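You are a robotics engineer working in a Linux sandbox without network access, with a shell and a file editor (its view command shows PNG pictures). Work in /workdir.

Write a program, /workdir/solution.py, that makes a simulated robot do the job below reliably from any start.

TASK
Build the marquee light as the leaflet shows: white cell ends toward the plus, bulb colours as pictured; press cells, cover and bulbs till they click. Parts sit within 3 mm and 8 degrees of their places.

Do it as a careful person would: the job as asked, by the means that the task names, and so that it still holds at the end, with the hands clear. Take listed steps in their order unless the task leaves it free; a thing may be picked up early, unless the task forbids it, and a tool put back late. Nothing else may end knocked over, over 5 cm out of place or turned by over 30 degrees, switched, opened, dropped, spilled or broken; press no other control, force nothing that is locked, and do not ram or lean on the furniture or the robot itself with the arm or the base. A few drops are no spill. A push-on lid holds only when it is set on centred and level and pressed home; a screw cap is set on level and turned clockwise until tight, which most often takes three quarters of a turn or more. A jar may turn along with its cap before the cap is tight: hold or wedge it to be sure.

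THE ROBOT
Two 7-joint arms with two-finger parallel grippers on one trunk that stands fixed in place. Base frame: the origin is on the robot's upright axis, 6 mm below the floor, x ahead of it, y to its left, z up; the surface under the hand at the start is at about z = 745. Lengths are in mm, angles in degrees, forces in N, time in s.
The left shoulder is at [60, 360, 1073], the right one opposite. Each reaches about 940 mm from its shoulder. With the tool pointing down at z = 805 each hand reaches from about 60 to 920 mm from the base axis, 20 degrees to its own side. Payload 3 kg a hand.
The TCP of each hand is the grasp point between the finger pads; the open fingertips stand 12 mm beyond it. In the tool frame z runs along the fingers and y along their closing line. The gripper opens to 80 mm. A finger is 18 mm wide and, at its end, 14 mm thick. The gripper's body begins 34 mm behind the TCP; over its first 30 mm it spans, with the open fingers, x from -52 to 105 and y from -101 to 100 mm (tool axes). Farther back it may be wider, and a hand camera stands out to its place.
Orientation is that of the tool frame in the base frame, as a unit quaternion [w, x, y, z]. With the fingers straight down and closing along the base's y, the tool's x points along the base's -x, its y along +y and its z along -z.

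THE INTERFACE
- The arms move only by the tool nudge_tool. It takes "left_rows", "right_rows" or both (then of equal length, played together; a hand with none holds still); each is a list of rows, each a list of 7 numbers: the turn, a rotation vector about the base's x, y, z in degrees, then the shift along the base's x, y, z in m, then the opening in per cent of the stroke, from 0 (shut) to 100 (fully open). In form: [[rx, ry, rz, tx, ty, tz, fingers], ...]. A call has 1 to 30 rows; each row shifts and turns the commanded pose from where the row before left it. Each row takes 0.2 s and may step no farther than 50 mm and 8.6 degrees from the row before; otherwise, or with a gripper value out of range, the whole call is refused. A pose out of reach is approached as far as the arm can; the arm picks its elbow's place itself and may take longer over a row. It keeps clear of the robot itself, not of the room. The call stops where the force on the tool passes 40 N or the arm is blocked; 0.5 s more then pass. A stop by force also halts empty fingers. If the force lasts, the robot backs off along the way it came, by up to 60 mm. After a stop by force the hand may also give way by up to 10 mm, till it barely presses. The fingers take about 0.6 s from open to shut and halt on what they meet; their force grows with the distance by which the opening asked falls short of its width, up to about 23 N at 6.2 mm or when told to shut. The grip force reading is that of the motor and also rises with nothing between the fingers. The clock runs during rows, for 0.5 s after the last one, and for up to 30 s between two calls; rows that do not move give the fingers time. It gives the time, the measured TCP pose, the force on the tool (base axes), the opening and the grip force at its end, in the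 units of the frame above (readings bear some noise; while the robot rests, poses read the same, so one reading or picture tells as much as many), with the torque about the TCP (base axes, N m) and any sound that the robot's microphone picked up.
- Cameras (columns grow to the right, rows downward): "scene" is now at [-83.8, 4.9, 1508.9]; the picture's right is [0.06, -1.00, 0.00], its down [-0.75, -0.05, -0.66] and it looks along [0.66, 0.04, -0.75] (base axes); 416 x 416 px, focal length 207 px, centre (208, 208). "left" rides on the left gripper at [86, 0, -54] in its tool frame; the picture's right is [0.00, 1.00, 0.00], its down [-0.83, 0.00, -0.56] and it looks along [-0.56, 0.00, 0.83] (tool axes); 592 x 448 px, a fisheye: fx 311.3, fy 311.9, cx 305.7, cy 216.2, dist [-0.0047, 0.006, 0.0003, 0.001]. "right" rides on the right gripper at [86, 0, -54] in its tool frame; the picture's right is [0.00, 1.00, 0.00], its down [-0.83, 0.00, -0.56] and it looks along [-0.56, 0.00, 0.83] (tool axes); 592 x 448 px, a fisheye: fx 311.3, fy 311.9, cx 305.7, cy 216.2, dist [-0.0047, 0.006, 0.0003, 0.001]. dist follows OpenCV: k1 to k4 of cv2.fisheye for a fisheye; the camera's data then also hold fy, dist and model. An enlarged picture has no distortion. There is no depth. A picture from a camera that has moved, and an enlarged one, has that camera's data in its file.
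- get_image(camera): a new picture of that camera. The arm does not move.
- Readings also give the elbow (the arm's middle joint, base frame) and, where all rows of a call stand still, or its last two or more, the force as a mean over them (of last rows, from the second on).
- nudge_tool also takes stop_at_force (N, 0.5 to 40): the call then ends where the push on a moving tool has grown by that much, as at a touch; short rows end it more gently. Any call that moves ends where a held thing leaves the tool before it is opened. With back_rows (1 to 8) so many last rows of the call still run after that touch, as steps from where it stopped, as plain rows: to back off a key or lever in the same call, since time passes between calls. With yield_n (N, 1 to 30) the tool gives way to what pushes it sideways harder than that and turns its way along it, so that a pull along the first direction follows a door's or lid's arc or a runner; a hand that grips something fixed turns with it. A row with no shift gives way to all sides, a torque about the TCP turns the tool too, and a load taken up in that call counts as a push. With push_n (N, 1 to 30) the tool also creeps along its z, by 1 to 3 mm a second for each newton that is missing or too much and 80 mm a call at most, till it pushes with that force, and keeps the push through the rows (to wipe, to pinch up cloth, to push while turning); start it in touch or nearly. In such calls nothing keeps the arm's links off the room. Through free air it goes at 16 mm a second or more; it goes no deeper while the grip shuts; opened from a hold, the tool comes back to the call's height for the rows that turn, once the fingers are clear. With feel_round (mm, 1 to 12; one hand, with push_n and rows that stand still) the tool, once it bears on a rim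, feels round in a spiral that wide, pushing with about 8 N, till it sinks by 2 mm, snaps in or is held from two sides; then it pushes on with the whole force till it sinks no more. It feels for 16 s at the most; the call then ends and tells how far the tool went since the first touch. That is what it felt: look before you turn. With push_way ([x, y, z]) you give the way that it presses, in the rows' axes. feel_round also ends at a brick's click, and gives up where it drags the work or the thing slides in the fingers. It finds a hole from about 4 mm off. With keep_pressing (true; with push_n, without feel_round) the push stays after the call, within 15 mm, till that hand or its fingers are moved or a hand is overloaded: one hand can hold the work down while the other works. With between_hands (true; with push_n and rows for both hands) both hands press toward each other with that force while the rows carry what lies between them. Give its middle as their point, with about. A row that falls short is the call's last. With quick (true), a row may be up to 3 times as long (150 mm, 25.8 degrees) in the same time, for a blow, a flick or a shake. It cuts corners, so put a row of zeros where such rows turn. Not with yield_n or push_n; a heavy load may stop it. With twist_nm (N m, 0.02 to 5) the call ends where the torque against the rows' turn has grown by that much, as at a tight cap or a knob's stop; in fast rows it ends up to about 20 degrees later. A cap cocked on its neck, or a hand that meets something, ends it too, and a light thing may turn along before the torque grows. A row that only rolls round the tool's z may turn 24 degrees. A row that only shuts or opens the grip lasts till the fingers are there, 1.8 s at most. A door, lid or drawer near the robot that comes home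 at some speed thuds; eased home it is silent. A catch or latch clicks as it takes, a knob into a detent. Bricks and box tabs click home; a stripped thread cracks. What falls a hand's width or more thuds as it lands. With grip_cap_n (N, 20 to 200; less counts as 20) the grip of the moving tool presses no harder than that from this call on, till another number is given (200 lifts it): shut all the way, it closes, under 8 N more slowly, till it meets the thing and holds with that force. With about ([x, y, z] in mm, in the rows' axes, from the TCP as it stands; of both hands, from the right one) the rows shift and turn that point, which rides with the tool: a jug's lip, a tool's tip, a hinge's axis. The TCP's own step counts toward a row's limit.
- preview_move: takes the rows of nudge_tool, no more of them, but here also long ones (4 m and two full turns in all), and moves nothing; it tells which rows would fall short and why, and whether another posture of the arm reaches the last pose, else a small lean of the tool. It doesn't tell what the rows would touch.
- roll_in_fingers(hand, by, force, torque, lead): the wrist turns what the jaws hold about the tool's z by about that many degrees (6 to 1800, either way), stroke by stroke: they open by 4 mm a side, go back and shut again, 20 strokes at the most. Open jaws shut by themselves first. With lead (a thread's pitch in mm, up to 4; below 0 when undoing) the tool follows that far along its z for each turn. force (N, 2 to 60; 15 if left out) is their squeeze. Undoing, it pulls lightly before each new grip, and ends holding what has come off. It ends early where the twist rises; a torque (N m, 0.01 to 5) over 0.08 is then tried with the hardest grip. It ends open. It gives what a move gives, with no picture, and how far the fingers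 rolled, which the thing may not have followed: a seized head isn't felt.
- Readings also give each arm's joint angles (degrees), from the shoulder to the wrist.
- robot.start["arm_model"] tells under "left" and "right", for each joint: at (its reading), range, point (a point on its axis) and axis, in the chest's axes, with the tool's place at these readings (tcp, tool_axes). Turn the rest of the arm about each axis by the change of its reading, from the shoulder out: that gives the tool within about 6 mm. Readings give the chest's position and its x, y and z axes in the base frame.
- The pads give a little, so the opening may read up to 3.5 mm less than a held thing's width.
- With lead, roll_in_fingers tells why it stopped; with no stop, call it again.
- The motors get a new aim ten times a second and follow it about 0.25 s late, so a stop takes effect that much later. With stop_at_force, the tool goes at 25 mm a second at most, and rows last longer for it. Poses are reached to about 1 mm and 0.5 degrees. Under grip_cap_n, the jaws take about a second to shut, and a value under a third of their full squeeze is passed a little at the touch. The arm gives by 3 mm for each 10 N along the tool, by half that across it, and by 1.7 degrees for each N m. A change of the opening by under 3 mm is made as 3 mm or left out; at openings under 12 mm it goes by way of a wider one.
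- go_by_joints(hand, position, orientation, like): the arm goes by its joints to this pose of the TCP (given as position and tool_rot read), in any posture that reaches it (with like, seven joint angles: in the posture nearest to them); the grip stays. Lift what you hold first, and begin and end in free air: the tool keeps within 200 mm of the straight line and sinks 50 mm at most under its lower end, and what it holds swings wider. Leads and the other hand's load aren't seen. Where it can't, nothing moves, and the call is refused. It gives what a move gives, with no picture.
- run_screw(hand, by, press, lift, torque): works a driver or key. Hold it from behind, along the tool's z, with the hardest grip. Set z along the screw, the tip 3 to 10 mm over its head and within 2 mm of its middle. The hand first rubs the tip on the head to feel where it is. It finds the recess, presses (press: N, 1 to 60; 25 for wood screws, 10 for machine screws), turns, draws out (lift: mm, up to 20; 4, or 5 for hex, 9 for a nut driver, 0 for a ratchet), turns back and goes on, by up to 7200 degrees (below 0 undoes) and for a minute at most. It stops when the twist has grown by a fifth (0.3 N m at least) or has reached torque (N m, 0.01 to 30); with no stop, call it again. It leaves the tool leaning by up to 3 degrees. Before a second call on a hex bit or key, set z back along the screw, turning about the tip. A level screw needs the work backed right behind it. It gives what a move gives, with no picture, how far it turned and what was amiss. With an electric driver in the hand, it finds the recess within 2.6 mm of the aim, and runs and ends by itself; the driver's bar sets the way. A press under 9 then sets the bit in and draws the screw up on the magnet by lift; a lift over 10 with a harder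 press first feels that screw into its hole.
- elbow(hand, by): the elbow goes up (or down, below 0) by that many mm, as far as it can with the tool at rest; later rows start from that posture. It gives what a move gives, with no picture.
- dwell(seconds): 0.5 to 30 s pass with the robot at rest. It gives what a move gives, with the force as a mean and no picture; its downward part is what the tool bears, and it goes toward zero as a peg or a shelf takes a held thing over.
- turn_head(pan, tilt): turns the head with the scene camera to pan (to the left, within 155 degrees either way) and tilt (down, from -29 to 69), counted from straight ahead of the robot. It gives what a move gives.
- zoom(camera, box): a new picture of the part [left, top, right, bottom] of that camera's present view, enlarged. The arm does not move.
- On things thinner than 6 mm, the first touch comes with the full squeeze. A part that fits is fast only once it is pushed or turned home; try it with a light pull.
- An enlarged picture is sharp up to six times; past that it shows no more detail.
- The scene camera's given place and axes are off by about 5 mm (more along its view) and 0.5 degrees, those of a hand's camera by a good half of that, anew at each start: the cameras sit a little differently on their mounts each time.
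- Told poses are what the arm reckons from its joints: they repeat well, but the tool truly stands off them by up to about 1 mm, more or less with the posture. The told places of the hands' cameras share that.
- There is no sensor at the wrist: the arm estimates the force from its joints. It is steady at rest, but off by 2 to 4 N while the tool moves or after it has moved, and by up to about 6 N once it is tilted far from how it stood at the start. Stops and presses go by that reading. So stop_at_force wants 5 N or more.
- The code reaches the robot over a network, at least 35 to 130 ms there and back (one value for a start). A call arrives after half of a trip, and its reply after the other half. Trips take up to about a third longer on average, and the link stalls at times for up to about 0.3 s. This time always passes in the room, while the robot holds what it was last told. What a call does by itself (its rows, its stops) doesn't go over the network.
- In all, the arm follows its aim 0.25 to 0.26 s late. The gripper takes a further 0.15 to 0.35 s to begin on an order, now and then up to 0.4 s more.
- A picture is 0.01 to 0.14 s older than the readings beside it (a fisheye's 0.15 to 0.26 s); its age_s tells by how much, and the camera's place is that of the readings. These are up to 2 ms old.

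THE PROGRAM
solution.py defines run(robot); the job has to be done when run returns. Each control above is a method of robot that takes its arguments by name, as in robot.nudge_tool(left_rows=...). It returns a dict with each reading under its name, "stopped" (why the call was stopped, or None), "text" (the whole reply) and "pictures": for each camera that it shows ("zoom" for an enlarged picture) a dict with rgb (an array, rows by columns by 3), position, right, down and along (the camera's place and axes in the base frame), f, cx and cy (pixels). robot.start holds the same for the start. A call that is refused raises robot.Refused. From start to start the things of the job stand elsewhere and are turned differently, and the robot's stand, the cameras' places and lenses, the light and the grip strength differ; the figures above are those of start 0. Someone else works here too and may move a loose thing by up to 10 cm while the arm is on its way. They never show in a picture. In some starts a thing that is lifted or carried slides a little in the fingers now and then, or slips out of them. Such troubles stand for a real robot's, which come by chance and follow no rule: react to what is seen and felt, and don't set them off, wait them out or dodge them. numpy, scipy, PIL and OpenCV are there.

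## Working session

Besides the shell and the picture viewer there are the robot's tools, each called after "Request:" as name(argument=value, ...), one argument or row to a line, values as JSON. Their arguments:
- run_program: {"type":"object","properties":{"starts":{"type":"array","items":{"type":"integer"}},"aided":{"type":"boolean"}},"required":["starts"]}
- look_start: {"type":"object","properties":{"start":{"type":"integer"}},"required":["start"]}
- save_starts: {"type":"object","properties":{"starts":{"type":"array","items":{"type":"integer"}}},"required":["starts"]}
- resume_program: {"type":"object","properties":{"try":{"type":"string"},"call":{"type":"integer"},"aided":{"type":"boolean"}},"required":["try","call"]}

Start 0 reads:
t: 0.0
left_position: [592.4, 116.0, 1019.7]
left_tool_rot: [0.0, 0.0, 1.0, 0.0]
left_force: [0.0, 0.0, 0.0]
left_moment: [0.0, 0.0, 0.0]
left_grip_width: 80.1
left_gripper_force: 0.0
left_joint angles: [19.7, 9.4, 5.1, 114.4, -1.0, 56.2, 25.3]
left_elbow: [182.1, 308.1, 1371.2]
right_position: [572.0, -375.9, 1010.8]
right_tool_rot: [0.0, 0.0, 1.0, 0.0]
right_force: [0.0, 0.0, 0.0]
right_moment: [0.0, 0.0, 0.0]
right_grip_width: 80.1
right_gripper_force: 0.0
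right_joint angles: [-1.9, -1.9, 0.1, 130.3, 0.0, 51.6, -1.8]
right_elbow: [131.9, -362.1, 1392.1]
chest position: [0.1, -0.1, 1072.8]
chest axes: [[1.0, -0.0001, 0.0], [0.0001, 1.0, 0.0], [0.0, 0.0, 1.0]]
head pan, tilt: [3.5, 48.9]
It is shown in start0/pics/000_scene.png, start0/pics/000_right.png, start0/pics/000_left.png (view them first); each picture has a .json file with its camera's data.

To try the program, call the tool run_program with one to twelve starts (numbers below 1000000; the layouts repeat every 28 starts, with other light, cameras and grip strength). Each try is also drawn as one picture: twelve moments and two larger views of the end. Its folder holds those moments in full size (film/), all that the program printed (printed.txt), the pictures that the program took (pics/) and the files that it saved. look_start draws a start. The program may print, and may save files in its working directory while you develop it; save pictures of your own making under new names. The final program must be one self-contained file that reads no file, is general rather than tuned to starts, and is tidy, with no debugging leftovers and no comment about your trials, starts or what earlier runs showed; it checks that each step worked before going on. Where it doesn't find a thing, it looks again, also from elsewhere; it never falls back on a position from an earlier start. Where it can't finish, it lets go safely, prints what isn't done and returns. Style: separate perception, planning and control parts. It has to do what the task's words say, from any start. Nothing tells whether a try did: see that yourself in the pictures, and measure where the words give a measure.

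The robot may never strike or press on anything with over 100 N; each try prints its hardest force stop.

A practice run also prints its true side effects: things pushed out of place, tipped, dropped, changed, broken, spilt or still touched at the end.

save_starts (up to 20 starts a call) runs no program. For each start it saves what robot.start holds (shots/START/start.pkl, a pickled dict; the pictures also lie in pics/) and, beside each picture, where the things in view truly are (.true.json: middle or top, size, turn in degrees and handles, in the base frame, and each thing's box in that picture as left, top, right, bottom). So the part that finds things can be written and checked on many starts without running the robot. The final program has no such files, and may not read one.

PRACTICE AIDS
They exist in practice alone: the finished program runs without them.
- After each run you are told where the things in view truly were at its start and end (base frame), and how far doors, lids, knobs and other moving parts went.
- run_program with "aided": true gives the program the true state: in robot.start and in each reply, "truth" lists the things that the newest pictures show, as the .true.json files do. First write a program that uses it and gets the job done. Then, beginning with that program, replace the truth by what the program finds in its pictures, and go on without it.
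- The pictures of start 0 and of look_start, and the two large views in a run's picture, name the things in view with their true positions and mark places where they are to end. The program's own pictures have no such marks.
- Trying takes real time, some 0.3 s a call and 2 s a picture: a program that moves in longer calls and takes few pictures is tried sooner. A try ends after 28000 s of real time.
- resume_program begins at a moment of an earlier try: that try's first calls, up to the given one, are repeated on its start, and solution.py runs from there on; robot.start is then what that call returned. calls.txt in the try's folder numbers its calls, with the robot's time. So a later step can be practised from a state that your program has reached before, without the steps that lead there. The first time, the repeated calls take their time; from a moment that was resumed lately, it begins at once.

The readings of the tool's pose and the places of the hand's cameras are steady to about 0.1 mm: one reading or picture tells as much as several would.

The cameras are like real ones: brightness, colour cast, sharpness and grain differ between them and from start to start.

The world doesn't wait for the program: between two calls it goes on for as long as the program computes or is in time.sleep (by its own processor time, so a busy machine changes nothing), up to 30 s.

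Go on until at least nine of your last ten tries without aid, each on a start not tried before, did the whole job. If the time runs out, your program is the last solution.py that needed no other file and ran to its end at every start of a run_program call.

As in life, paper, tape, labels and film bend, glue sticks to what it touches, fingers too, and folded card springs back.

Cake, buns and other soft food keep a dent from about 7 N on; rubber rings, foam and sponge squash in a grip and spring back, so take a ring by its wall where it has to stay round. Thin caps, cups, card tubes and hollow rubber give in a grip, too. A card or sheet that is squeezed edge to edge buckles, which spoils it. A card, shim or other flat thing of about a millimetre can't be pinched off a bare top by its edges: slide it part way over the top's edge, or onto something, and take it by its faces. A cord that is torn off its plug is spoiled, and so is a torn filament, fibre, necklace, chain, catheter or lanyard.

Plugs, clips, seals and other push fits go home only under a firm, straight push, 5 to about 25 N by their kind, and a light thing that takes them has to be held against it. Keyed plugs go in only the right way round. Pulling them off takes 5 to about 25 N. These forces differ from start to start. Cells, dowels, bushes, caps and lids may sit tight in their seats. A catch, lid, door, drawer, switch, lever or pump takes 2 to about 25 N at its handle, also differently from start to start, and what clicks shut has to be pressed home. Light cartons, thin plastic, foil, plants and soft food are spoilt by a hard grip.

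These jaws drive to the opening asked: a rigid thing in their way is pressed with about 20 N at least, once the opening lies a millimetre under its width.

```bash
cd /workdir; ls -laR . | head -50; cat start0/pics/*.json; nproc; free -g; python3 -c "import cv2, scipy, numpy; print(cv2.__version__, scipy.__version__, numpy.__version__)"
```

```text
.:
total 16
drwxr-xr-x  4 agent agent 4096 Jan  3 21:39 .
drwxr-xr-x 22 root  root  4096 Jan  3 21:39 ..
drwxr-xr-x  2 agent agent 4096 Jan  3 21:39 pics
drwxr-xr-x  3 agent agent 4096 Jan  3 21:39 start0

./pics:
total 8
drwxr-xr-x 2 agent agent 4096 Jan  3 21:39 .
drwxr-xr-x 4 agent agent 4096 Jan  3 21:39 ..

./start0:
total 12
drwxr-xr-x 3 agent agent 4096 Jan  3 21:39 .
drwxr-xr-x 4 agent agent 4096 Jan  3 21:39 ..
drwxr-xr-x 2 agent agent 4096 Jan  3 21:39 pics

./start0/pics:
total 960
drwxr-xr-x 2 agent agent   4096 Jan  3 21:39 .
drwxr-xr-x 3 agent agent   4096 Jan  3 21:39 ..
-rw-r--r-- 1 agent agent    267 Jan  1  1970 000_left.json
-rw-r--r-- 1 agent agent 346911 Jan  1  1970 000_left.png
-rw-r--r-- 1 agent agent    269 Jan  1  1970 000_right.json
-rw-r--r-- 1 agent agent 358536 Jan  1  1970 000_right.png
-rw-r--r-- 1 agent agent    192 Jan  1  1970 000_scene.json
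-rw-r--r-- 1 agent agent 252421 Jan  1  1970 000_scene.png
{"position": [505.7, 116.3, 1074.4], "right": [-0.0007, 1.0, -0.0008], "down": [0.826, 0.001, 0.5636], "along": [0.5636, -0.0004, -0.8261], "f": 311.3, "cx": 305.7, "cy": 216.2, "fy": 311.9, "dist": [-0.0047, 0.006, 0.0003, 0.001], "model": "fisheye", "age_s": 0.245}{"position": [485.4, -375.5, 1064.6], "right": [-0.0003, 1.0, -0.0004], "down": [0.8259, 0.0005, 0.5638], "along": [0.5638, -0.0002, -0.826], "f": 311.3, "cx": 305.7, "cy": 216.2, "fy": 311.9, "dist": [-0.0047, 0.006, 0.0003, 0.001], "model": "fisheye", "age_s": 0.203}{"position": [-83.8, 4.9, 1508.9], "right": [0.061, -0.9981, 0.0], "down": [-0.7522, -0.046, -0.6573], "along": [0.6561, 0.0401, -0.7536], "f": 206.7, "cx": 208.0, "cy": 208.0, "age_s": 0.087}2
               total        used        free      shared  buff/cache   available
Mem:               3           0           3           0           0           3
Swap:              0           0           0
4.12.0 1.16.1 2.3.5
```

View /workdir/start0/pics/000_scene.png

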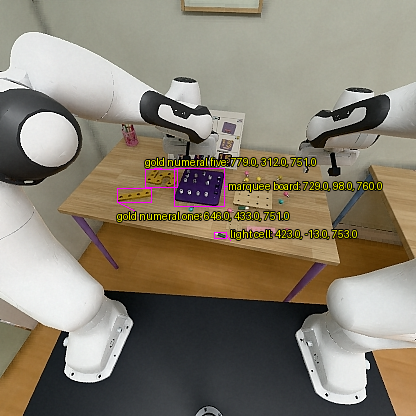

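View /workdir/start0/pics/000_right.png

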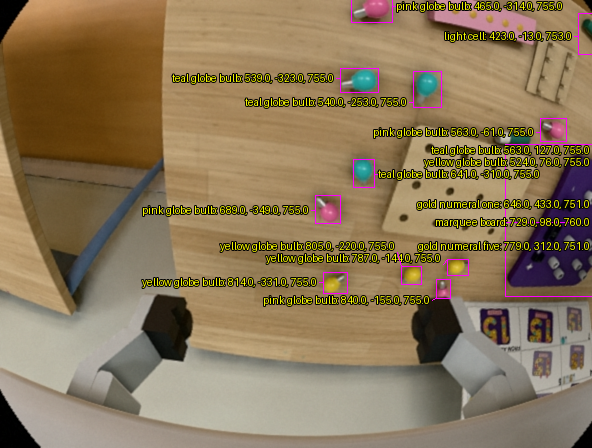

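View /workdir/start0/pics/000_left.png

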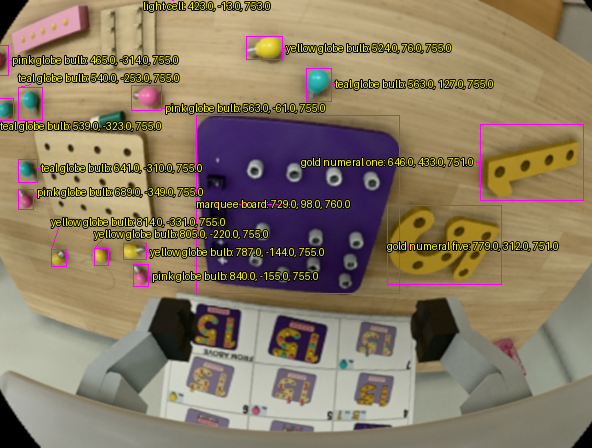

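Request:
save_starts(
  starts=[0,1,2,3,4,5,6,7,8,9,10,11,12,13],
)

```text
shots/0: start.pkl, pics/000_scene.true.json, pics/000_right.true.json, pics/000_left.true.json
shots/1: start.pkl, pics/000_scene.true.json, pics/000_right.true.json, pics/000_left.true.json
shots/2: start.pkl, pics/000_scene.true.json, pics/000_right.true.json, pics/000_left.true.json
shots/3: start.pkl, pics/000_scene.true.json, pics/000_right.true.json, pics/000_left.true.json
shots/4: start.pkl, pics/000_scene.true.json, pics/000_right.true.json, pics/000_left.true.json
shots/5: start.pkl, pics/000_scene.true.json, pics/000_right.true.json, pics/000_left.true.json
shots/6: start.pkl, pics/000_scene.true.json, pics/000_right.true.json, pics/000_left.true.json
shots/7: start.pkl, pics/000_scene.true.json, pics/000_right.true.json, pics/000_left.true.json
shots/8: start.pkl, pics/000_scene.true.json, pics/000_right.true.json, pics/000_left.true.json
shots/9: start.pkl, pics/000_scene.true.json, pics/000_right.true.json, pics/000_left.true.json
shots/10: start.pkl, pics/000_scene.true.json, pics/000_right.true.json, pics/000_left.true.json
shots/11: start.pkl, pics/000_scene.true.json, pics/000_right.true.json, pics/000_left.true.json
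shots/12: start.pkl, pics/000_scene.true.json, pics/000_right.true.json, pics/000_left.true.json
shots/13: start.pkl, pics/000_scene.true.json, pics/000_right.true.json, pics/000_left.true.json
```

```bash
cd /workdir; ls -R shots/0; cat shots/0/pics/000_left.true.json; echo; cat shots/0/pics/000_right.true.json; echo; cat shots/0/pics/000_scene.true.json; python3 -c "
import pickle
d=pickle.load(open('shots/0/start.pkl','rb'))
for k,v in d.items():
    if k=='pictures':
        for c,p in v.items(): print(c,{a:(b.shape if a=='rgb' else b) for a,b in p.items()})
    else: print(k,':',v)
"
```

```text
shots/0:
pics
start.pkl

shots/0/pics:
000_left.json
000_left.png
000_left.true.json
000_right.json
000_right.png
000_right.true.json
000_scene.json
000_scene.png
000_scene.true.json
{"time_s": 0.0, "things": [{"name": "marquee board", "centre": [729.0, 98.0, 760.0], "size": [252.0, 228.0, 30.0], "yaw": -6.0, "tilt": 0, "foot_top_z": [745.0, 775.0], "box": [196, 115, 399, 293]}, {"name": "gold numeral one", "centre": [646.0, 433.0, 751.0], "size": [58.0, 166.0, 12.0], "yaw": -164.0, "tilt": 0, "foot_top_z": [745.0, 757.0], "box": [480, 124, 583, 200]}, {"name": "gold numeral five", "centre": [779.0, 312.0, 751.0], "size": [112.0, 165.0, 12.0], "yaw": -12.0, "tilt": 0, "foot_top_z": [745.0, 757.0], "box": [387, 205, 501, 284]}, {"name": "pink globe bulb", "centre": [840.0, -155.0, 755.0], "size": [22.0, 22.0, 35.0], "yaw": -166.0, "tilt": 74, "foot_top_z": [739.0, 770.0], "box": [133, 264, 148, 286]}, {"name": "yellow globe bulb", "centre": [787.0, -144.0, 755.0], "size": [22.0, 22.0, 35.0], "yaw": 126.0, "tilt": 74, "foot_top_z": [737.0, 772.0], "box": [123, 243, 146, 259]}, {"name": "teal globe bulb", "centre": [641.0, -310.0, 755.0], "size": [22.0, 22.0, 35.0], "yaw": 11.0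, "tilt": 74, "foot_top_z": [739.0, 770.0], "box": [18, 159, 37, 182]}, {"name": "pink globe bulb", "centre": [689.0, -349.0, 755.0], "size": [22.0, 22.0, 35.0], "yaw": -104.0, "tilt": 74, "foot_top_z": [737.0, 772.0], "box": [18, 189, 33, 209]}, {"name": "yellow globe bulb", "centre": [805.0, -220.0, 755.0], "size": [22.0, 22.0, 35.0], "yaw": -22.0, "tilt": 74, "foot_top_z": [739.0, 770.0], "box": [94, 248, 108, 265]}, {"name": "teal globe bulb", "centre": [539.0, -323.0, 755.0], "size": [22.0, 22.0, 35.0], "yaw": -71.0, "tilt": 74, "foot_top_z": [739.0, 770.0], "box": [-4, 98, 13, 120]}, {"name": "pink globe bulb", "centre": [563.0, -61.0, 755.0], "size": [22.0, 22.0, 35.0], "yaw": -98.0, "tilt": 74, "foot_top_z": [739.0, 770.0], "box": [131, 85, 161, 110]}, {"name": "yellow globe bulb", "centre": [814.0, -331.0, 755.0], "size": [22.0, 22.0, 35.0], "yaw": 125.0, "tilt": 74, "foot_top_z": [739.0, 770.0], "box": [51, 249, 66, 266]}, {"name": "teal globe bulb", "centre": [563.0, 127.0, 755.0], "size": [22.0, 22.0, 35.0], "yaw": -22.0, "tilt": 74, "foot_top_z": [739.0, 770.0], "box": [306, 68, 331, 101]}, {"name": "pink globe bulb", "centre": [465.0, -314.0, 755.0], "size": [22.0, 22.0, 35.0], "yaw": -64.0, "tilt": 74, "foot_top_z": [739.0, 770.0], "box": [-15, 45, 8, 75]}, {"name": "yellow globe bulb", "centre": [524.0, 76.0, 755.0], "size": [22.0, 22.0, 35.0], "yaw": -81.0, "tilt": 74, "foot_top_z": [739.0, 770.0], "box": [246, 36, 282, 59]}, {"name": "teal globe bulb", "centre": [540.0, -253.0, 755.0], "size": [22.0, 22.0, 35.0], "yaw": -10.0, "tilt": 74, "foot_top_z": [739.0, 770.0], "box": [18, 87, 42, 120]}, {"name": "light cell", "centre": [423.0, -13.0, 753.0], "size": [50.0, 14.0, 14.0], "yaw": 70.0, "tilt": 69, "foot_top_z": [743.0, 762.0], "box": [143, -54, 204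, -14]}]}
{"time_s": 0.0, "things": [{"name": "marquee board", "centre": [729.0, 98.0, 760.0], "size": [252.0, 228.0, 30.0], "yaw": -6.0, "tilt": 0, "foot_top_z": [745.0, 775.0], "box": [505, 144, 637, 296]}, {"name": "gold numeral one", "centre": [646.0, 433.0, 751.0], "size": [58.0, 166.0, 12.0], "yaw": -164.0, "tilt": 0, "foot_top_z": [745.0, 757.0], "box": [650, 189, 661, 216]}, {"name": "gold numeral five", "centre": [779.0, 312.0, 751.0], "size": [112.0, 165.0, 12.0], "yaw": -12.0, "tilt": 0, "foot_top_z": [745.0, 757.0], "box": [599, 221, 649, 275]}, {"name": "pink globe bulb", "centre": [840.0, -155.0, 755.0], "size": [22.0, 22.0, 35.0], "yaw": -166.0, "tilt": 74, "foot_top_z": [739.0, 770.0], "box": [436, 279, 450, 298]}, {"name": "yellow globe bulb", "centre": [787.0, -144.0, 755.0], "size": [22.0, 22.0, 35.0], "yaw": 126.0, "tilt": 74, "foot_top_z": [737.0, 772.0], "box": [447, 259, 468, 275]}, {"name": "teal globe bulb", "centre": [641.0, -310.0, 755.0], "size": [22.0, 22.0, 35.0], "yaw": 11.0, "tilt": 74, "foot_top_z": [739.0, 770.0], "box": [353, 159, 374, 187]}, {"name": "pink globe bulb", "centre": [689.0, -349.0, 755.0], "size": [22.0, 22.0, 35.0], "yaw": -104.0, "tilt": 74, "foot_top_z": [737.0, 772.0], "box": [315, 195, 340, 223]}, {"name": "yellow globe bulb", "centre": [805.0, -220.0, 755.0], "size": [22.0, 22.0, 35.0], "yaw": -22.0, "tilt": 74, "foot_top_z": [739.0, 770.0], "box": [401, 266, 421, 284]}, {"name": "teal globe bulb", "centre": [539.0, -323.0, 755.0], "size": [22.0, 22.0, 35.0], "yaw": -71.0, "tilt": 74, "foot_top_z": [739.0, 770.0], "box": [340, 68, 378, 92]}, {"name": "pink globe bulb", "centre": [563.0, -61.0, 755.0], "size": [22.0, 22.0, 35.0], "yaw": -98.0, "tilt": 74, "foot_top_z": [739.0, 770.0], "box": [540, 118, 566, 141]}, {"name":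 "yellow globe bulb", "centre": [814.0, -331.0, 755.0], "size": [22.0, 22.0, 35.0], "yaw": 125.0, "tilt": 74, "foot_top_z": [739.0, 770.0], "box": [323, 272, 347, 293]}, {"name": "teal globe bulb", "centre": [563.0, 127.0, 755.0], "size": [22.0, 22.0, 35.0], "yaw": -22.0, "tilt": 74, "foot_top_z": [739.0, 770.0], "box": [614, 132, 636, 159]}, {"name": "pink globe bulb", "centre": [465.0, -314.0, 755.0], "size": [22.0, 22.0, 35.0], "yaw": -64.0, "tilt": 74, "foot_top_z": [739.0, 770.0], "box": [351, -7, 392, 22]}, {"name": "yellow globe bulb", "centre": [524.0, 76.0, 755.0], "size": [22.0, 22.0, 35.0], "yaw": -81.0, "tilt": 74, "foot_top_z": [739.0, 770.0], "box": [605, 106, 628, 129]}, {"name": "teal globe bulb", "centre": [540.0, -253.0, 755.0], "size": [22.0, 22.0, 35.0], "yaw": -10.0, "tilt": 74, "foot_top_z": [739.0, 770.0], "box": [413, 71, 441, 107]}, {"name": "light cell", "centre": [423.0, -13.0, 753.0], "size": [50.0, 14.0, 14.0], "yaw": 70.0, "tilt": 69, "foot_top_z": [743.0, 762.0], "box": [578, 13, 612, 54]}]}
{"time_s": 0.0, "things": [{"name": "marquee board", "centre": [729.0, 98.0, 760.0], "size": [252.0, 228.0, 30.0], "yaw": -6.0, "tilt": 0, "foot_top_z": [745.0, 775.0], "box": [174, 168, 224, 206]}, {"name": "gold numeral one", "centre": [646.0, 433.0, 751.0], "size": [58.0, 166.0, 12.0], "yaw": -164.0, "tilt": 0, "foot_top_z": [745.0, 757.0], "box": [117, 188, 151, 202]}, {"name": "gold numeral five", "centre": [779.0, 312.0, 751.0], "size": [112.0, 165.0, 12.0], "yaw": -12.0, "tilt": 0, "foot_top_z": [745.0, 757.0], "box": [145, 169, 177, 187]}, {"name": "pink globe bulb", "centre": [840.0, -155.0, 755.0], "size": [22.0, 22.0, 35.0], "yaw": -166.0, "tilt": 74, "foot_top_z": [739.0, 770.0]}, {"name": "yellow globe bulb", "centre": [787.0, -144.0, 755.0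], "size": [22.0, 22.0, 35.0], "yaw": 126.0, "tilt": 74, "foot_top_z": [737.0, 772.0]}, {"name": "teal globe bulb", "centre": [641.0, -310.0, 755.0], "size": [22.0, 22.0, 35.0], "yaw": 11.0, "tilt": 74, "foot_top_z": [739.0, 770.0]}, {"name": "pink globe bulb", "centre": [689.0, -349.0, 755.0], "size": [22.0, 22.0, 35.0], "yaw": -104.0, "tilt": 74, "foot_top_z": [737.0, 772.0]}, {"name": "yellow globe bulb", "centre": [805.0, -220.0, 755.0], "size": [22.0, 22.0, 35.0], "yaw": -22.0, "tilt": 74, "foot_top_z": [739.0, 770.0]}, {"name": "teal globe bulb", "centre": [539.0, -323.0, 755.0], "size": [22.0, 22.0, 35.0], "yaw": -71.0, "tilt": 74, "foot_top_z": [739.0, 770.0]}, {"name": "pink globe bulb", "centre": [563.0, -61.0, 755.0], "size": [22.0, 22.0, 35.0], "yaw": -98.0, "tilt": 74, "foot_top_z": [739.0, 770.0]}, {"name": "yellow globe bulb", "centre": [814.0, -331.0, 755.0], "size": [22.0, 22.0, 35.0], "yaw": 125.0, "tilt": 74, "foot_top_z": [739.0, 770.0]}, {"name": "teal globe bulb", "centre": [563.0, 127.0, 755.0], "size": [22.0, 22.0, 35.0], "yaw": -22.0, "tilt": 74, "foot_top_z": [739.0, 770.0]}, {"name": "pink globe bulb", "centre": [465.0, -314.0, 755.0], "size": [22.0, 22.0, 35.0], "yaw": -64.0, "tilt": 74, "foot_top_z": [739.0, 770.0]}, {"name": "yellow globe bulb", "centre": [524.0, 76.0, 755.0], "size": [22.0, 22.0, 35.0], "yaw": -81.0, "tilt": 74, "foot_top_z": [739.0, 770.0]}, {"name": "teal globe bulb", "centre": [540.0, -253.0, 755.0], "size": [22.0, 22.0, 35.0], "yaw": -10.0, "tilt": 74, "foot_top_z": [739.0, 770.0]}, {"name": "light cell", "centre": [423.0, -13.0, 753.0], "size": [50.0, 14.0, 14.0], "yaw": 70.0, "tilt": 69, "foot_top_z": [743.0, 762.0], "box": [214, 232, 226, 238]}]}stopped : None
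text : t: 0.0
left_position: [592.4, 116.0, 1019.7]
left_tool_rot: [0.0, 0.0, 1.0, 0.0]
left_force: [0.0, 0.0, 0.0]
left_moment: [0.0, 0.0, 0.0]
left_grip_width: 80.1
left_gripper_force: 0.0
left_joint angles: [19.7, 9.4, 5.1, 114.4, -1.0, 56.2, 25.3]
left_elbow: [182.1, 308.1, 1371.2]
right_position: [572.0, -375.9, 1010.8]
right_tool_rot: [0.0, 0.0, 1.0, 0.0]
right_force: [0.0, 0.0, 0.0]
right_moment: [0.0, 0.0, 0.0]
right_grip_width: 80.1
right_gripper_force: 0.0
right_joint angles: [-1.9, -1.9, 0.1, 130.3, 0.0, 51.6, -1.8]
right_elbow: [131.9, -362.1, 1392.1]
chest position: [0.1, -0.1, 1072.8]
chest axes: [[1.0, -0.0001, 0.0], [0.0001, 1.0, 0.0], [0.0, 0.0, 1.0]]
head pan, tilt: [3.5, 48.9]
t : 0.0
left_position : [592.4, 116.0, 1019.7]
left_tool_rot : [0.0, 0.0, 1.0, 0.0]
left_force : [0.0, 0.0, 0.0]
left_moment : [0.0, 0.0, 0.0]
left_grip_width : 80.1
left_gripper_force : 0.0
left_joint angles : [19.7, 9.4, 5.1, 114.4, -1.0, 56.2, 25.3]
left_elbow : [182.1, 308.1, 1371.2]
right_position : [572.0, -375.9, 1010.8]
right_tool_rot : [0.0, 0.0, 1.0, 0.0]
right_force : [0.0, 0.0, 0.0]
right_moment : [0.0, 0.0, 0.0]
right_grip_width : 80.1
right_gripper_force : 0.0
right_joint angles : [-1.9, -1.9, 0.1, 130.3, 0.0, 51.6, -1.8]
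right_elbow : [131.9, -362.1, 1392.1]
chest position : [0.1, -0.1, 1072.8]
chest axes : [[1.0, -0.0001, 0.0], [0.0001, 1.0, 0.0], [0.0, 0.0, 1.0]]
head pan, tilt : [3.5, 48.9]
scene {'position': array([ -83.8,    4.9, 1508.9]), 'right': array([ 0.061 , -0.9981,  0.    ]), 'down': array([-0.7522, -0.046 , -0.6573]), 'along': array([ 0.6561,  0.0401, -0.7536]), 'f': 206.7, 'cx': 208.0, 'cy': 208.0, 'age_s': 0.087, 'rgb': (416, 416, 3)}
right {'position': array([ 485.4, -375.5, 1064.6]), 'right': array([-3.e-04,  1.e+00, -4.e-04]), 'down': array([8.259e-01, 5.000e-04, 5.638e-01]), 'along': array([ 5.638e-01, -2.000e-04, -8.260e-01]), 'f': 311.3, 'cx': 305.7, 'cy': 216.2, 'fy': 311.9, 'dist': array([-0.0047,  0.006 ,  0.0003,  0.001 ]), 'model': 'fisheye', 'age_s': 0.203, 'rgb': (448, 592, 3)}
left {'position': array([ 505.7,  116.3, 1074.4]), 'right': array([-7.e-04,  1.e+00, -8.e-04]), 'down': array([0.826 , 0.001 , 0.5636]), 'along': array([ 5.636e-01, -4.000e-04, -8.261e-01]), 'f': 311.3, 'cx': 305.7, 'cy': 216.2, 'fy': 311.9, 'dist': array([-0.0047,  0.006 ,  0.0003,  0.001 ]), 'model': 'fisheye', 'age_s': 0.245, 'rgb': (448, 592, 3)}
arm_model : {'left': {'at': [19.67, 9.36, 5.13, 114.44, -0.98, 56.24, 25.27], 'range': [[-164.0, 164.0], [-99.0, 99.0], [-164.0, 164.0], [6.0, 174.0], [-164.0, 164.0], [-33.0, 179.0], [-209.0, 119.0]], 'point': [[60.0, 360.0, 0.0], [60.0, 360.0, 0.0], [108.4, 342.7, 311.8], [182.2, 308.4, 298.4], [512.9, 153.7, 153.6], [512.9, 153.7, 153.6], [592.5, 116.1, 46.7]], 'axis': [[0.0, 0.0, -1.0], [0.3367, 0.9416, 0.0], [-0.1531, 0.0548, -0.9867], [0.4185, 0.9081, -0.0146], [-0.7517, 0.3553, 0.5556], [0.4271, 0.9042, -0.0004], [0.0, 0.0004, 1.0]], 'slides': [False, False, False, False, False, False, False], 'tcp': [592.5, 116.1, -53.3], 'tool_axes':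 [[-1.0, 0.0003, 0.0], [0.0003, 1.0, -0.0004], [0.0, -0.0004, -1.0]]}, 'right': {'at': [-1.86, -1.89, 0.09, 130.28, 0.01, 51.59, -1.77], 'range': [[-164.0, 164.0], [-99.0, 99.0], [-164.0, 164.0], [6.0, 174.0], [-164.0, 164.0], [-33.0, 179.0], [-209.0, 119.0]], 'point': [[60.0, -360.0, 0.0], [60.0, -360.0, 0.0], [49.6, -359.7, 315.8], [132.0, -362.2, 318.5], [484.0, -373.1, 144.8], [484.0, -373.1, 144.8], [572.0, -375.8, 37.8]], 'axis': [[0.0, 0.0, 1.0], [0.0325, 0.9995, 0.0], [-0.033, 0.0011, 0.9995], [0.0309, 0.9995, -0.0001], [0.7834, -0.0242, -0.621], [0.031, 0.9995, 0.0001], [0.0003, 0.0001, -1.0]], 'slides': [False, False, False, False, False, False, False], 'tcp': [572.1, -375.8, -62.2], 'tool_axes': [[-1.0, 0.0002, -0.0003], [0.0002, 1.0, 0.0001], [0.0003, 0.0001, -1.0]]}}
```

Request:
save_starts(
  starts=[14,15,16,17,18,19,20,21,22,23,24,25,26,27],
)

```text
shots/14: start.pkl, pics/000_scene.true.json, pics/000_right.true.json, pics/000_left.true.json
shots/15: start.pkl, pics/000_scene.true.json, pics/000_right.true.json, pics/000_left.true.json
shots/16: start.pkl, pics/000_scene.true.json, pics/000_right.true.json, pics/000_left.true.json
shots/17: start.pkl, pics/000_scene.true.json, pics/000_right.true.json, pics/000_left.true.json
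shots/18: start.pkl, pics/000_scene.true.json, pics/000_right.true.json, pics/000_left.true.json
shots/19: start.pkl, pics/000_scene.true.json, pics/000_right.true.json, pics/000_left.true.json
shots/20: start.pkl, pics/000_scene.true.json, pics/000_right.true.json, pics/000_left.true.json
shots/21: start.pkl, pics/000_scene.true.json, pics/000_right.true.json, pics/000_left.true.json
shots/22: start.pkl, pics/000_scene.true.json, pics/000_right.true.json, pics/000_left.true.json
shots/23: start.pkl, pics/000_scene.true.json, pics/000_right.true.json, pics/000_left.true.json
shots/24: start.pkl, pics/000_scene.true.json, pics/000_right.true.json, pics/000_left.true.json
shots/25: start.pkl, pics/000_scene.true.json, pics/000_right.true.json, pics/000_left.true.json
shots/26: start.pkl, pics/000_scene.true.json, pics/000_right.true.json, pics/000_left.true.json
shots/27: start.pkl, pics/000_scene.true.json, pics/000_right.true.json, pics/000_left.true.json
```

```bash
cd /workdir; mkdir -p dev v; cat > dev/mont.py <<'E'
import sys, cv2, numpy as np
def mont(ims, cols, labels=None, size=None):
    if size: ims=[cv2.resize(i,size,interpolation=cv2.INTER_AREA) for i in ims]
    h=max(i.shape[0] for i in ims); w=max(i.shape[1] for i in ims)
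    rows=(len(ims)+cols-1)//cols
    out=np.zeros((rows*h,cols*w,3),np.uint8)
    for k,i in enumerate(ims):
        if i.ndim==2: i=np.dstack([i]*3)
        i=np.ascontiguousarray(i).copy()
        if labels: cv2.putText(i,str(labels[k]),(4,16),0,0.5,(0,0,255),1)
        out[k//cols*h:k//cols*h+i.shape[0],k%cols*w:k%cols*w+i.shape[1]]=i
    return out
if __name__=='__main__':
    out=sys.argv[1]; cols=int(sys.argv[2]); fs=sys.argv[3:]
    cv2.imwrite(out,mont([cv2.imread(f) for f in fs],cols,[f[-22:] for f in fs]))
E
python3 dev/mont.py v/a.png 3 shots/{1,2,3}/pics/000_{right,left,scene}.png
python3 dev/mont.py v/b.png 3 shots/{4,5,6}/pics/000_{right,left,scene}.png
python3 - <<'E'
import json,pickle
for s in range(28):
    d=pickle.load(open(f'shots/{s}/start.pkl','rb'))
    th={}
    for c in ['left','right','scene']:
        for t in json.load(open(f'shots/{s}/pics/000_{c}.true.json'))['things']:
            th[(t['name'],tuple(t['centre']))]=t
    print(s,d['left_position'],d['right_position'],d['chest position'],d['head pan, tilt'])
    print('   ',[(t['name'],t['centre'],t['yaw'],t['tilt']) for t in th.values() if 'bulb' not in t['name']])
    b=[t for t in th.values() if 'bulb' in t['name']]
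    import collections
    print('   ',dict(collections.Counter(t['name'].split()[0] for t in b)), set(t['tilt'] for t in b), min(t['centre'][0] for t in b),max(t['centre'][0] for t in b),min(t['centre'][1] for t in b),max(t['centre'][1] for t in b))
E
```

```text
0 [592.4, 116.0, 1019.7] [572.0, -375.9, 1010.8] [0.1, -0.1, 1072.8] [3.5, 48.9]
    [('marquee board', [729.0, 98.0, 760.0], -6.0, 0), ('gold numeral one', [646.0, 433.0, 751.0], -164.0, 0), ('gold numeral five', [779.0, 312.0, 751.0], -12.0, 0), ('light cell', [423.0, -13.0, 753.0], 70.0, 69)]
    {'pink': 4, 'yellow': 4, 'teal': 4} {74} 465.0 840.0 -349.0 127.0
1 [649.4, 198.6, 1009.2] [479.0, -289.9, 1006.9] [0.0, -0.1, 1073.1] [-0.5, 47.8]
    [('marquee board', [729.0, 44.0, 762.0], 75.0, 0), ('gold numeral one', [853.0, 403.0, 753.0], 68.0, 0), ('gold numeral five', [752.0, 267.0, 753.0], 87.0, 0), ('light cell', [544.0, -44.0, 754.0], -31.0, 0)]
    {'pink': 4, 'yellow': 4, 'teal': 4} {0, 74} 412.0 870.0 -393.0 -56.0
2 [484.9, 243.4, 1030.2] [650.1, -200.1, 1075.7] [0.1, 0.1, 1073.1] [9.4, 48.5]
    [('marquee board', [649.0, 193.0, 764.0], 87.0, 0), ('gold numeral one', [641.0, 558.0, 755.0], -91.0, 0), ('gold numeral five', [568.0, 418.0, 755.0], 81.0, 0), ('light cell', [827.0, -112.0, 756.0], -50.0, 0)]
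    {'pink': 4, 'yellow': 4, 'teal': 4} {74} 410.0 913.0 -256.0 116.0
3 [508.1, 354.4, 987.0] [540.7, -149.9, 1069.0] [-0.0, 0.1, 1073.0] [13.6, 48.9]
    [('marquee board', [597.0, 289.0, 755.0], -86.0, 0), ('gold numeral one', [641.0, 756.0, 746.0], -121.0, 0), ('gold numeral five', [638.0, 542.0, 746.0], 64.0, 0), ('light cell', [633.0, -135.0, 747.0], -179.0, 0)]
    {'pink': 4, 'yellow': 4, 'teal': 4} {74} 422.0 828.0 -217.0 224.0
4 [358.6, 479.8, 1041.2] [484.6, 24.9, 1087.3] [0.1, -0.1, 1072.9] [30.9, 45.9]
    [('marquee board', [568.0, 494.0, 756.0], -60.0, 0), ('gold numeral one', [584.0, 868.0, 747.0], -145.0, 0), ('gold numeral five', [347.0, 676.0, 747.0], -99.0, 0), ('light cell', [465.0, 265.0, 748.0], 122.0, 0)]
    {'pink': 4, 'yellow': 4, 'teal': 4} {74} 398.0 960.0 94.0 610.0
5 [397.8, 327.7, 1030.2] [607.4, -13.3, 1057.4] [0.0, -0.1, 1073.1] [16.6, 42.2]
    [('marquee board', [559.0, 341.0, 756.0], -152.0, 0), ('gold numeral one', [514.0, 713.0, 747.0], 165.0, 0), ('gold numeral five', [697.0, 677.0, 747.0], -148.0, 0), ('light cell', [612.0, -12.0, 748.0], -116.0, 0)]
    {'pink': 4, 'yellow': 4, 'teal': 4} {0, 74} 494.0 848.0 -91.0 405.0
6 [453.1, 409.8, 1055.7] [549.1, 0.8, 1037.6] [0.1, -0.2, 1072.9] [22.5, 48.2]
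    [('marquee board', [591.0, 363.0, 746.0], -77.0, 0), ('gold numeral one', [449.0, 816.0, 737.0], -142.0, 0), ('gold numeral five', [583.0, 621.0, 737.0], -94.0, 0), ('light cell', [397.0, 429.0, 738.0], -89.0, 0)]
    {'pink': 4, 'yellow': 4, 'teal': 4} {74} 433.0 827.0 -113.0 371.0
7 [549.9, 102.5, 984.0] [525.6, -347.8, 1046.6] [0.0, 0.3, 1073.0] [3.1, 42.9]
    [('marquee board', [778.0, 139.0, 753.0], 175.0, 0), ('gold numeral one', [665.0, 499.0, 744.0], -36.0, 0), ('gold numeral five', [881.0, 373.0, 744.0], -5.0, 0), ('light cell', [590.0, 5.0, 745.0], 50.0, 0), ('light cell', [509.0, -328.0, 745.0], -100.0, 0)]
    {'pink': 4, 'yellow': 4, 'teal': 3} {0, 74} 504.0 887.0 -327.0 99.0
8 [465.1, 228.6, 1031.5] [594.1, -197.3, 987.1] [0.1, -0.1, 1072.9] [10.2, 38.2]
    [('marquee board', [666.0, 202.0, 751.0], 11.0, 0), ('gold numeral one', [613.0, 651.0, 742.0], 75.0, 0), ('gold numeral five', [495.0, 407.0, 742.0], 87.0, 0), ('light cell', [495.0, 50.0, 743.0], -79.0, 0)]
    {'pink': 4, 'yellow': 4, 'teal': 4} {0, 74} 412.0 883.0 -282.0 51.0
9 [484.7, 311.4, 1073.7] [633.0, -170.4, 1027.9] [0.2, 0.1, 1073.0] [9.2, 48.9]
    [('marquee board', [668.0, 156.0, 750.0], -91.0, 0), ('gold numeral one', [539.0, 445.0, 741.0], -39.0, 0), ('gold numeral five', [726.0, 397.0, 741.0], 86.0, 0), ('light cell', [561.0, -2.0, 742.0], -24.0, 0)]
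    {'pink': 4, 'yellow': 4, 'teal': 4} {74} 463.0 859.0 -337.0 161.0
10 [585.9, 27.0, 1082.6] [514.9, -453.9, 989.8] [-0.2, 0.2, 1072.9] [-0.2, 53.7]
    [('marquee board', [660.0, -3.0, 760.0], -104.0, 0), ('gold numeral one', [710.0, 387.0, 751.0], 57.0, 0), ('gold numeral five', [789.0, 192.0, 751.0], 82.0, 0), ('light cell', [499.0, 3.0, 753.0], -68.0, 0)]
    {'pink': 4, 'yellow': 4, 'teal': 4} {74} 430.0 898.0 -476.0 -38.0
11 [631.3, 128.8, 1066.5] [467.9, -255.9, 1021.2] [-0.0, -0.1, 1073.0] [5.0, 56.8]
    [('marquee board', [649.0, 127.0, 761.0], -92.0, 0), ('gold numeral one', [590.0, 587.0, 752.0], 142.0, 0), ('gold numeral five', [733.0, 378.0, 752.0], 76.0, 0), ('light cell', [519.0, -118.0, 753.0], 81.0, 0)]
    {'pink': 4, 'yellow': 4, 'teal': 4} {74} 481.0 853.0 -396.0 136.0
12 [508.9, 232.5, 1047.8] [591.5, -291.1, 990.6] [0.0, -0.1, 1073.0] [3.4, 47.1]
    [('marquee board', [649.0, 108.0, 761.0], -91.0, 0), ('gold numeral one', [593.0, 413.0, 752.0], -168.0, 0), ('gold numeral five', [757.0, 346.0, 752.0], 162.0, 0), ('light cell', [573.0, -261.0, 753.0], 180.0, 0)]
    {'pink': 4, 'yellow': 4, 'teal': 4} {74} 446.0 931.0 -275.0 108.0
13 [475.2, 227.2, 1083.0] [526.8, -237.1, 1012.7] [-0.0, -0.0, 1072.9] [13.0, 40.1]
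    [('marquee board', [654.0, 250.0, 764.0], -81.0, 0), ('gold numeral one', [673.0, 674.0, 755.0], -44.0, 0), ('gold numeral five', [503.0, 501.0, 755.0], 22.0, 0), ('light cell', [870.0, 69.0, 756.0], -73.0, 0), ('light cell', [620.0, -110.0, 756.0], 22.0, 0)]
    {'pink': 3, 'yellow': 4, 'teal': 4} {74} 470.0 828.0 -262.0 190.0
14 [424.2, 314.7, 1006.3] [640.2, -154.3, 1090.1] [0.0, -0.0, 1073.0] [15.2, 49.6]
    [('marquee board', [430.0, 271.0, 762.0], 83.0, 0), ('gold numeral one', [536.0, 744.0, 753.0], 34.0, 0), ('gold numeral five', [525.0, 510.0, 753.0], -70.0, 0), ('light cell', [381.0, -34.0, 754.0], 174.0, 124)]
    {'pink': 4, 'yellow': 4, 'teal': 4} {74} 284.0 728.0 -220.0 102.0
15 [458.2, 267.1, 1023.6] [672.6, -184.8, 1005.6] [-0.1, -0.0, 1073.0] [7.2, 48.9]
    [('marquee board', [576.0, 135.0, 762.0], -94.0, 0), ('gold numeral one', [591.0, 463.0, 753.0], -59.0, 0), ('gold numeral five', [837.0, 274.0, 753.0], 84.0, 0), ('light cell', [590.0, -320.0, 754.0], -122.0, 0)]
    {'pink': 4, 'yellow': 4, 'teal': 4} {74} 484.0 889.0 -291.0 144.0
16 [500.7, 255.6, 991.8] [465.4, -216.9, 1017.7] [-0.0, 0.1, 1073.0] [8.2, 49.3]
    [('marquee board', [626.0, 121.0, 764.0], -93.0, 0), ('gold numeral one', [574.0, 551.0, 755.0], 121.0, 0), ('gold numeral five', [516.0, 367.0, 755.0], 81.0, 0), ('light cell', [446.0, -224.0, 756.0], -169.0, 0), ('light cell', [428.0, -16.0, 756.0], 64.0, 0)]
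    {'pink': 4, 'yellow': 4, 'teal': 3} {74} 420.0 833.0 -353.0 166.0
17 [594.0, 194.3, 1036.3] [443.3, -304.7, 1014.8] [0.0, 0.1, 1072.9] [5.0, 52.0]
    [('marquee board', [663.0, 25.0, 756.0], -102.0, 0), ('gold numeral one', [623.0, 466.0, 747.0], 143.0, 0), ('gold numeral five', [619.0, 279.0, 747.0], -97.0, 0), ('light cell', [432.0, -144.0, 749.0], 14.0, 0)]
    {'pink': 4, 'yellow': 4, 'teal': 4} {74} 406.0 879.0 -408.0 -47.0
18 [621.7, 306.2, 1024.3] [554.4, -272.8, 1012.4] [0.1, 0.2, 1073.0] [12.3, 46.7]
    [('marquee board', [738.0, 182.0, 763.0], -96.0, 0), ('gold numeral one', [551.0, 578.0, 754.0], 103.0, 0), ('gold numeral five', [666.0, 421.0, 754.0], -82.0, 0), ('light cell', [610.0, -291.0, 755.0], 63.0, 0)]
    {'pink': 4, 'yellow': 4, 'teal': 4} {74} 480.0 847.0 -271.0 239.0
19 [556.7, 327.1, 979.1] [512.9, -101.1, 1084.7] [0.1, -0.2, 1073.0] [2.4, 48.2]
    [('marquee board', [655.0, 229.0, 753.0], 173.0, 0), ('gold numeral one', [600.0, 701.0, 744.0], 91.0, 0), ('gold numeral five', [638.0, 496.0, 744.0], 12.0, 0), ('light cell', [670.0, -245.0, 745.0], 6.0, 0)]
    {'pink': 4, 'yellow': 4, 'teal': 4} {74} 350.0 775.0 -213.0 202.0
20 [408.4, 43.9, 1049.0] [449.4, -293.4, 1063.3] [-0.1, -0.1, 1072.8] [1.8, 54.1]
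    [('marquee board', [588.0, 62.0, 750.0], -2.0, 0), ('gold numeral one', [655.0, 472.0, 741.0], 61.0, 0), ('gold numeral five', [754.0, 269.0, 741.0], -99.0, 0), ('light cell', [451.0, -125.0, 742.0], 96.0, 0)]
    {'pink': 4, 'yellow': 4, 'teal': 4} {74} 405.0 924.0 -442.0 67.0
21 [529.7, 118.6, 1000.5] [572.8, -366.2, 1068.7] [0.0, 0.1, 1073.1] [-1.1, 42.7]
    [('marquee board', [631.0, -25.0, 762.0], -100.0, 0), ('gold numeral one', [680.0, 420.0, 753.0], 15.0, 0), ('gold numeral five', [606.0, 222.0, 753.0], -82.0, 0), ('light cell', [416.0, -84.0, 755.0], -68.0, 0)]
    {'pink': 4, 'yellow': 4, 'teal': 4} {74} 401.0 798.0 -516.0 1.0
22 [483.8, 37.0, 1030.4] [509.8, -362.6, 1043.3] [0.0, -0.0, 1072.9] [-10.5, 53.3]
    [('marquee board', [677.0, -62.0, 749.0], 73.0, 0), ('gold numeral one', [928.0, 243.0, 740.0], -83.0, 0), ('gold numeral five', [677.0, 229.0, 740.0], -28.0, 0), ('light cell', [831.0, -271.0, 741.0], -32.0, 0)]
    {'pink': 4, 'yellow': 4, 'teal': 4} {74} 415.0 811.0 -541.0 -97.0
23 [585.9, 158.3, 972.6] [460.5, -359.2, 1016.5] [0.1, -0.0, 1073.0] [0.2, 56.1]
    [('marquee board', [660.0, 0.0, 747.0], -105.0, 0), ('gold numeral one', [656.0, 404.0, 738.0], -129.0, 0), ('gold numeral five', [795.0, 224.0, 738.0], -27.0, 0), ('light cell', [408.0, -216.0, 739.0], 45.0, 0)]
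    {'pink': 4, 'yellow': 4, 'teal': 4} {74} 462.0 860.0 -481.0 3.0
24 [654.2, 224.0, 998.9] [516.5, -298.3, 1080.5] [-0.0, 0.0, 1073.0] [7.0, 45.0]
    [('marquee board', [664.0, 139.0, 764.0], -86.0, 0), ('gold numeral one', [733.0, 523.0, 755.0], -46.0, 0), ('gold numeral five', [532.0, 395.0, 755.0], -65.0, 0), ('light cell', [600.0, -78.0, 763.0], -83.0, 13)]
    {'pink': 4, 'yellow': 4, 'teal': 4} {74} 473.0 862.0 -336.0 99.0
25 [608.9, 3.9, 1017.5] [401.2, -538.4, 1017.9] [0.1, -0.0, 1072.9] [-9.4, 52.2]
    [('marquee board', [554.0, -86.0, 746.0], -3.0, 0), ('gold numeral one', [704.0, 251.0, 737.0], 21.0, 0), ('gold numeral five', [822.0, 45.0, 737.0], -7.0, 0), ('light cell', [430.0, -366.0, 738.0], -20.0, 0)]
    {'pink': 4, 'yellow': 4, 'teal': 4} {74} 399.0 824.0 -587.0 -139.0
26 [416.3, 345.2, 1016.5] [483.7, -36.6, 1036.5] [-0.0, 0.1, 1072.9] [15.1, 48.9]
    [('marquee board', [632.0, 273.0, 748.0], -87.0, 0), ('gold numeral one', [477.0, 468.0, 739.0], -92.0, 0), ('gold numeral five', [683.0, 502.0, 739.0], -96.0, 0), ('light cell', [506.0, 93.0, 742.0], 98.0, 6)]
    {'pink': 4, 'yellow': 4, 'teal': 4} {0, 74} 445.0 881.0 -174.0 288.0
27 [400.5, 347.9, 1092.5] [549.5, -96.1, 1004.6] [0.0, 0.1, 1073.0] [20.1, 42.3]
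    [('marquee board', [552.0, 334.0, 765.0], 104.0, 0), ('gold numeral one', [444.0, 792.0, 756.0], 91.0, 0), ('gold numeral five', [625.0, 662.0, 756.0], -142.0, 0), ('light cell', [510.0, 156.0, 761.0], 24.0, 0)]
    {'pink': 4, 'yellow': 4, 'teal': 4} {74} 406.0 823.0 -44.0 441.0
```

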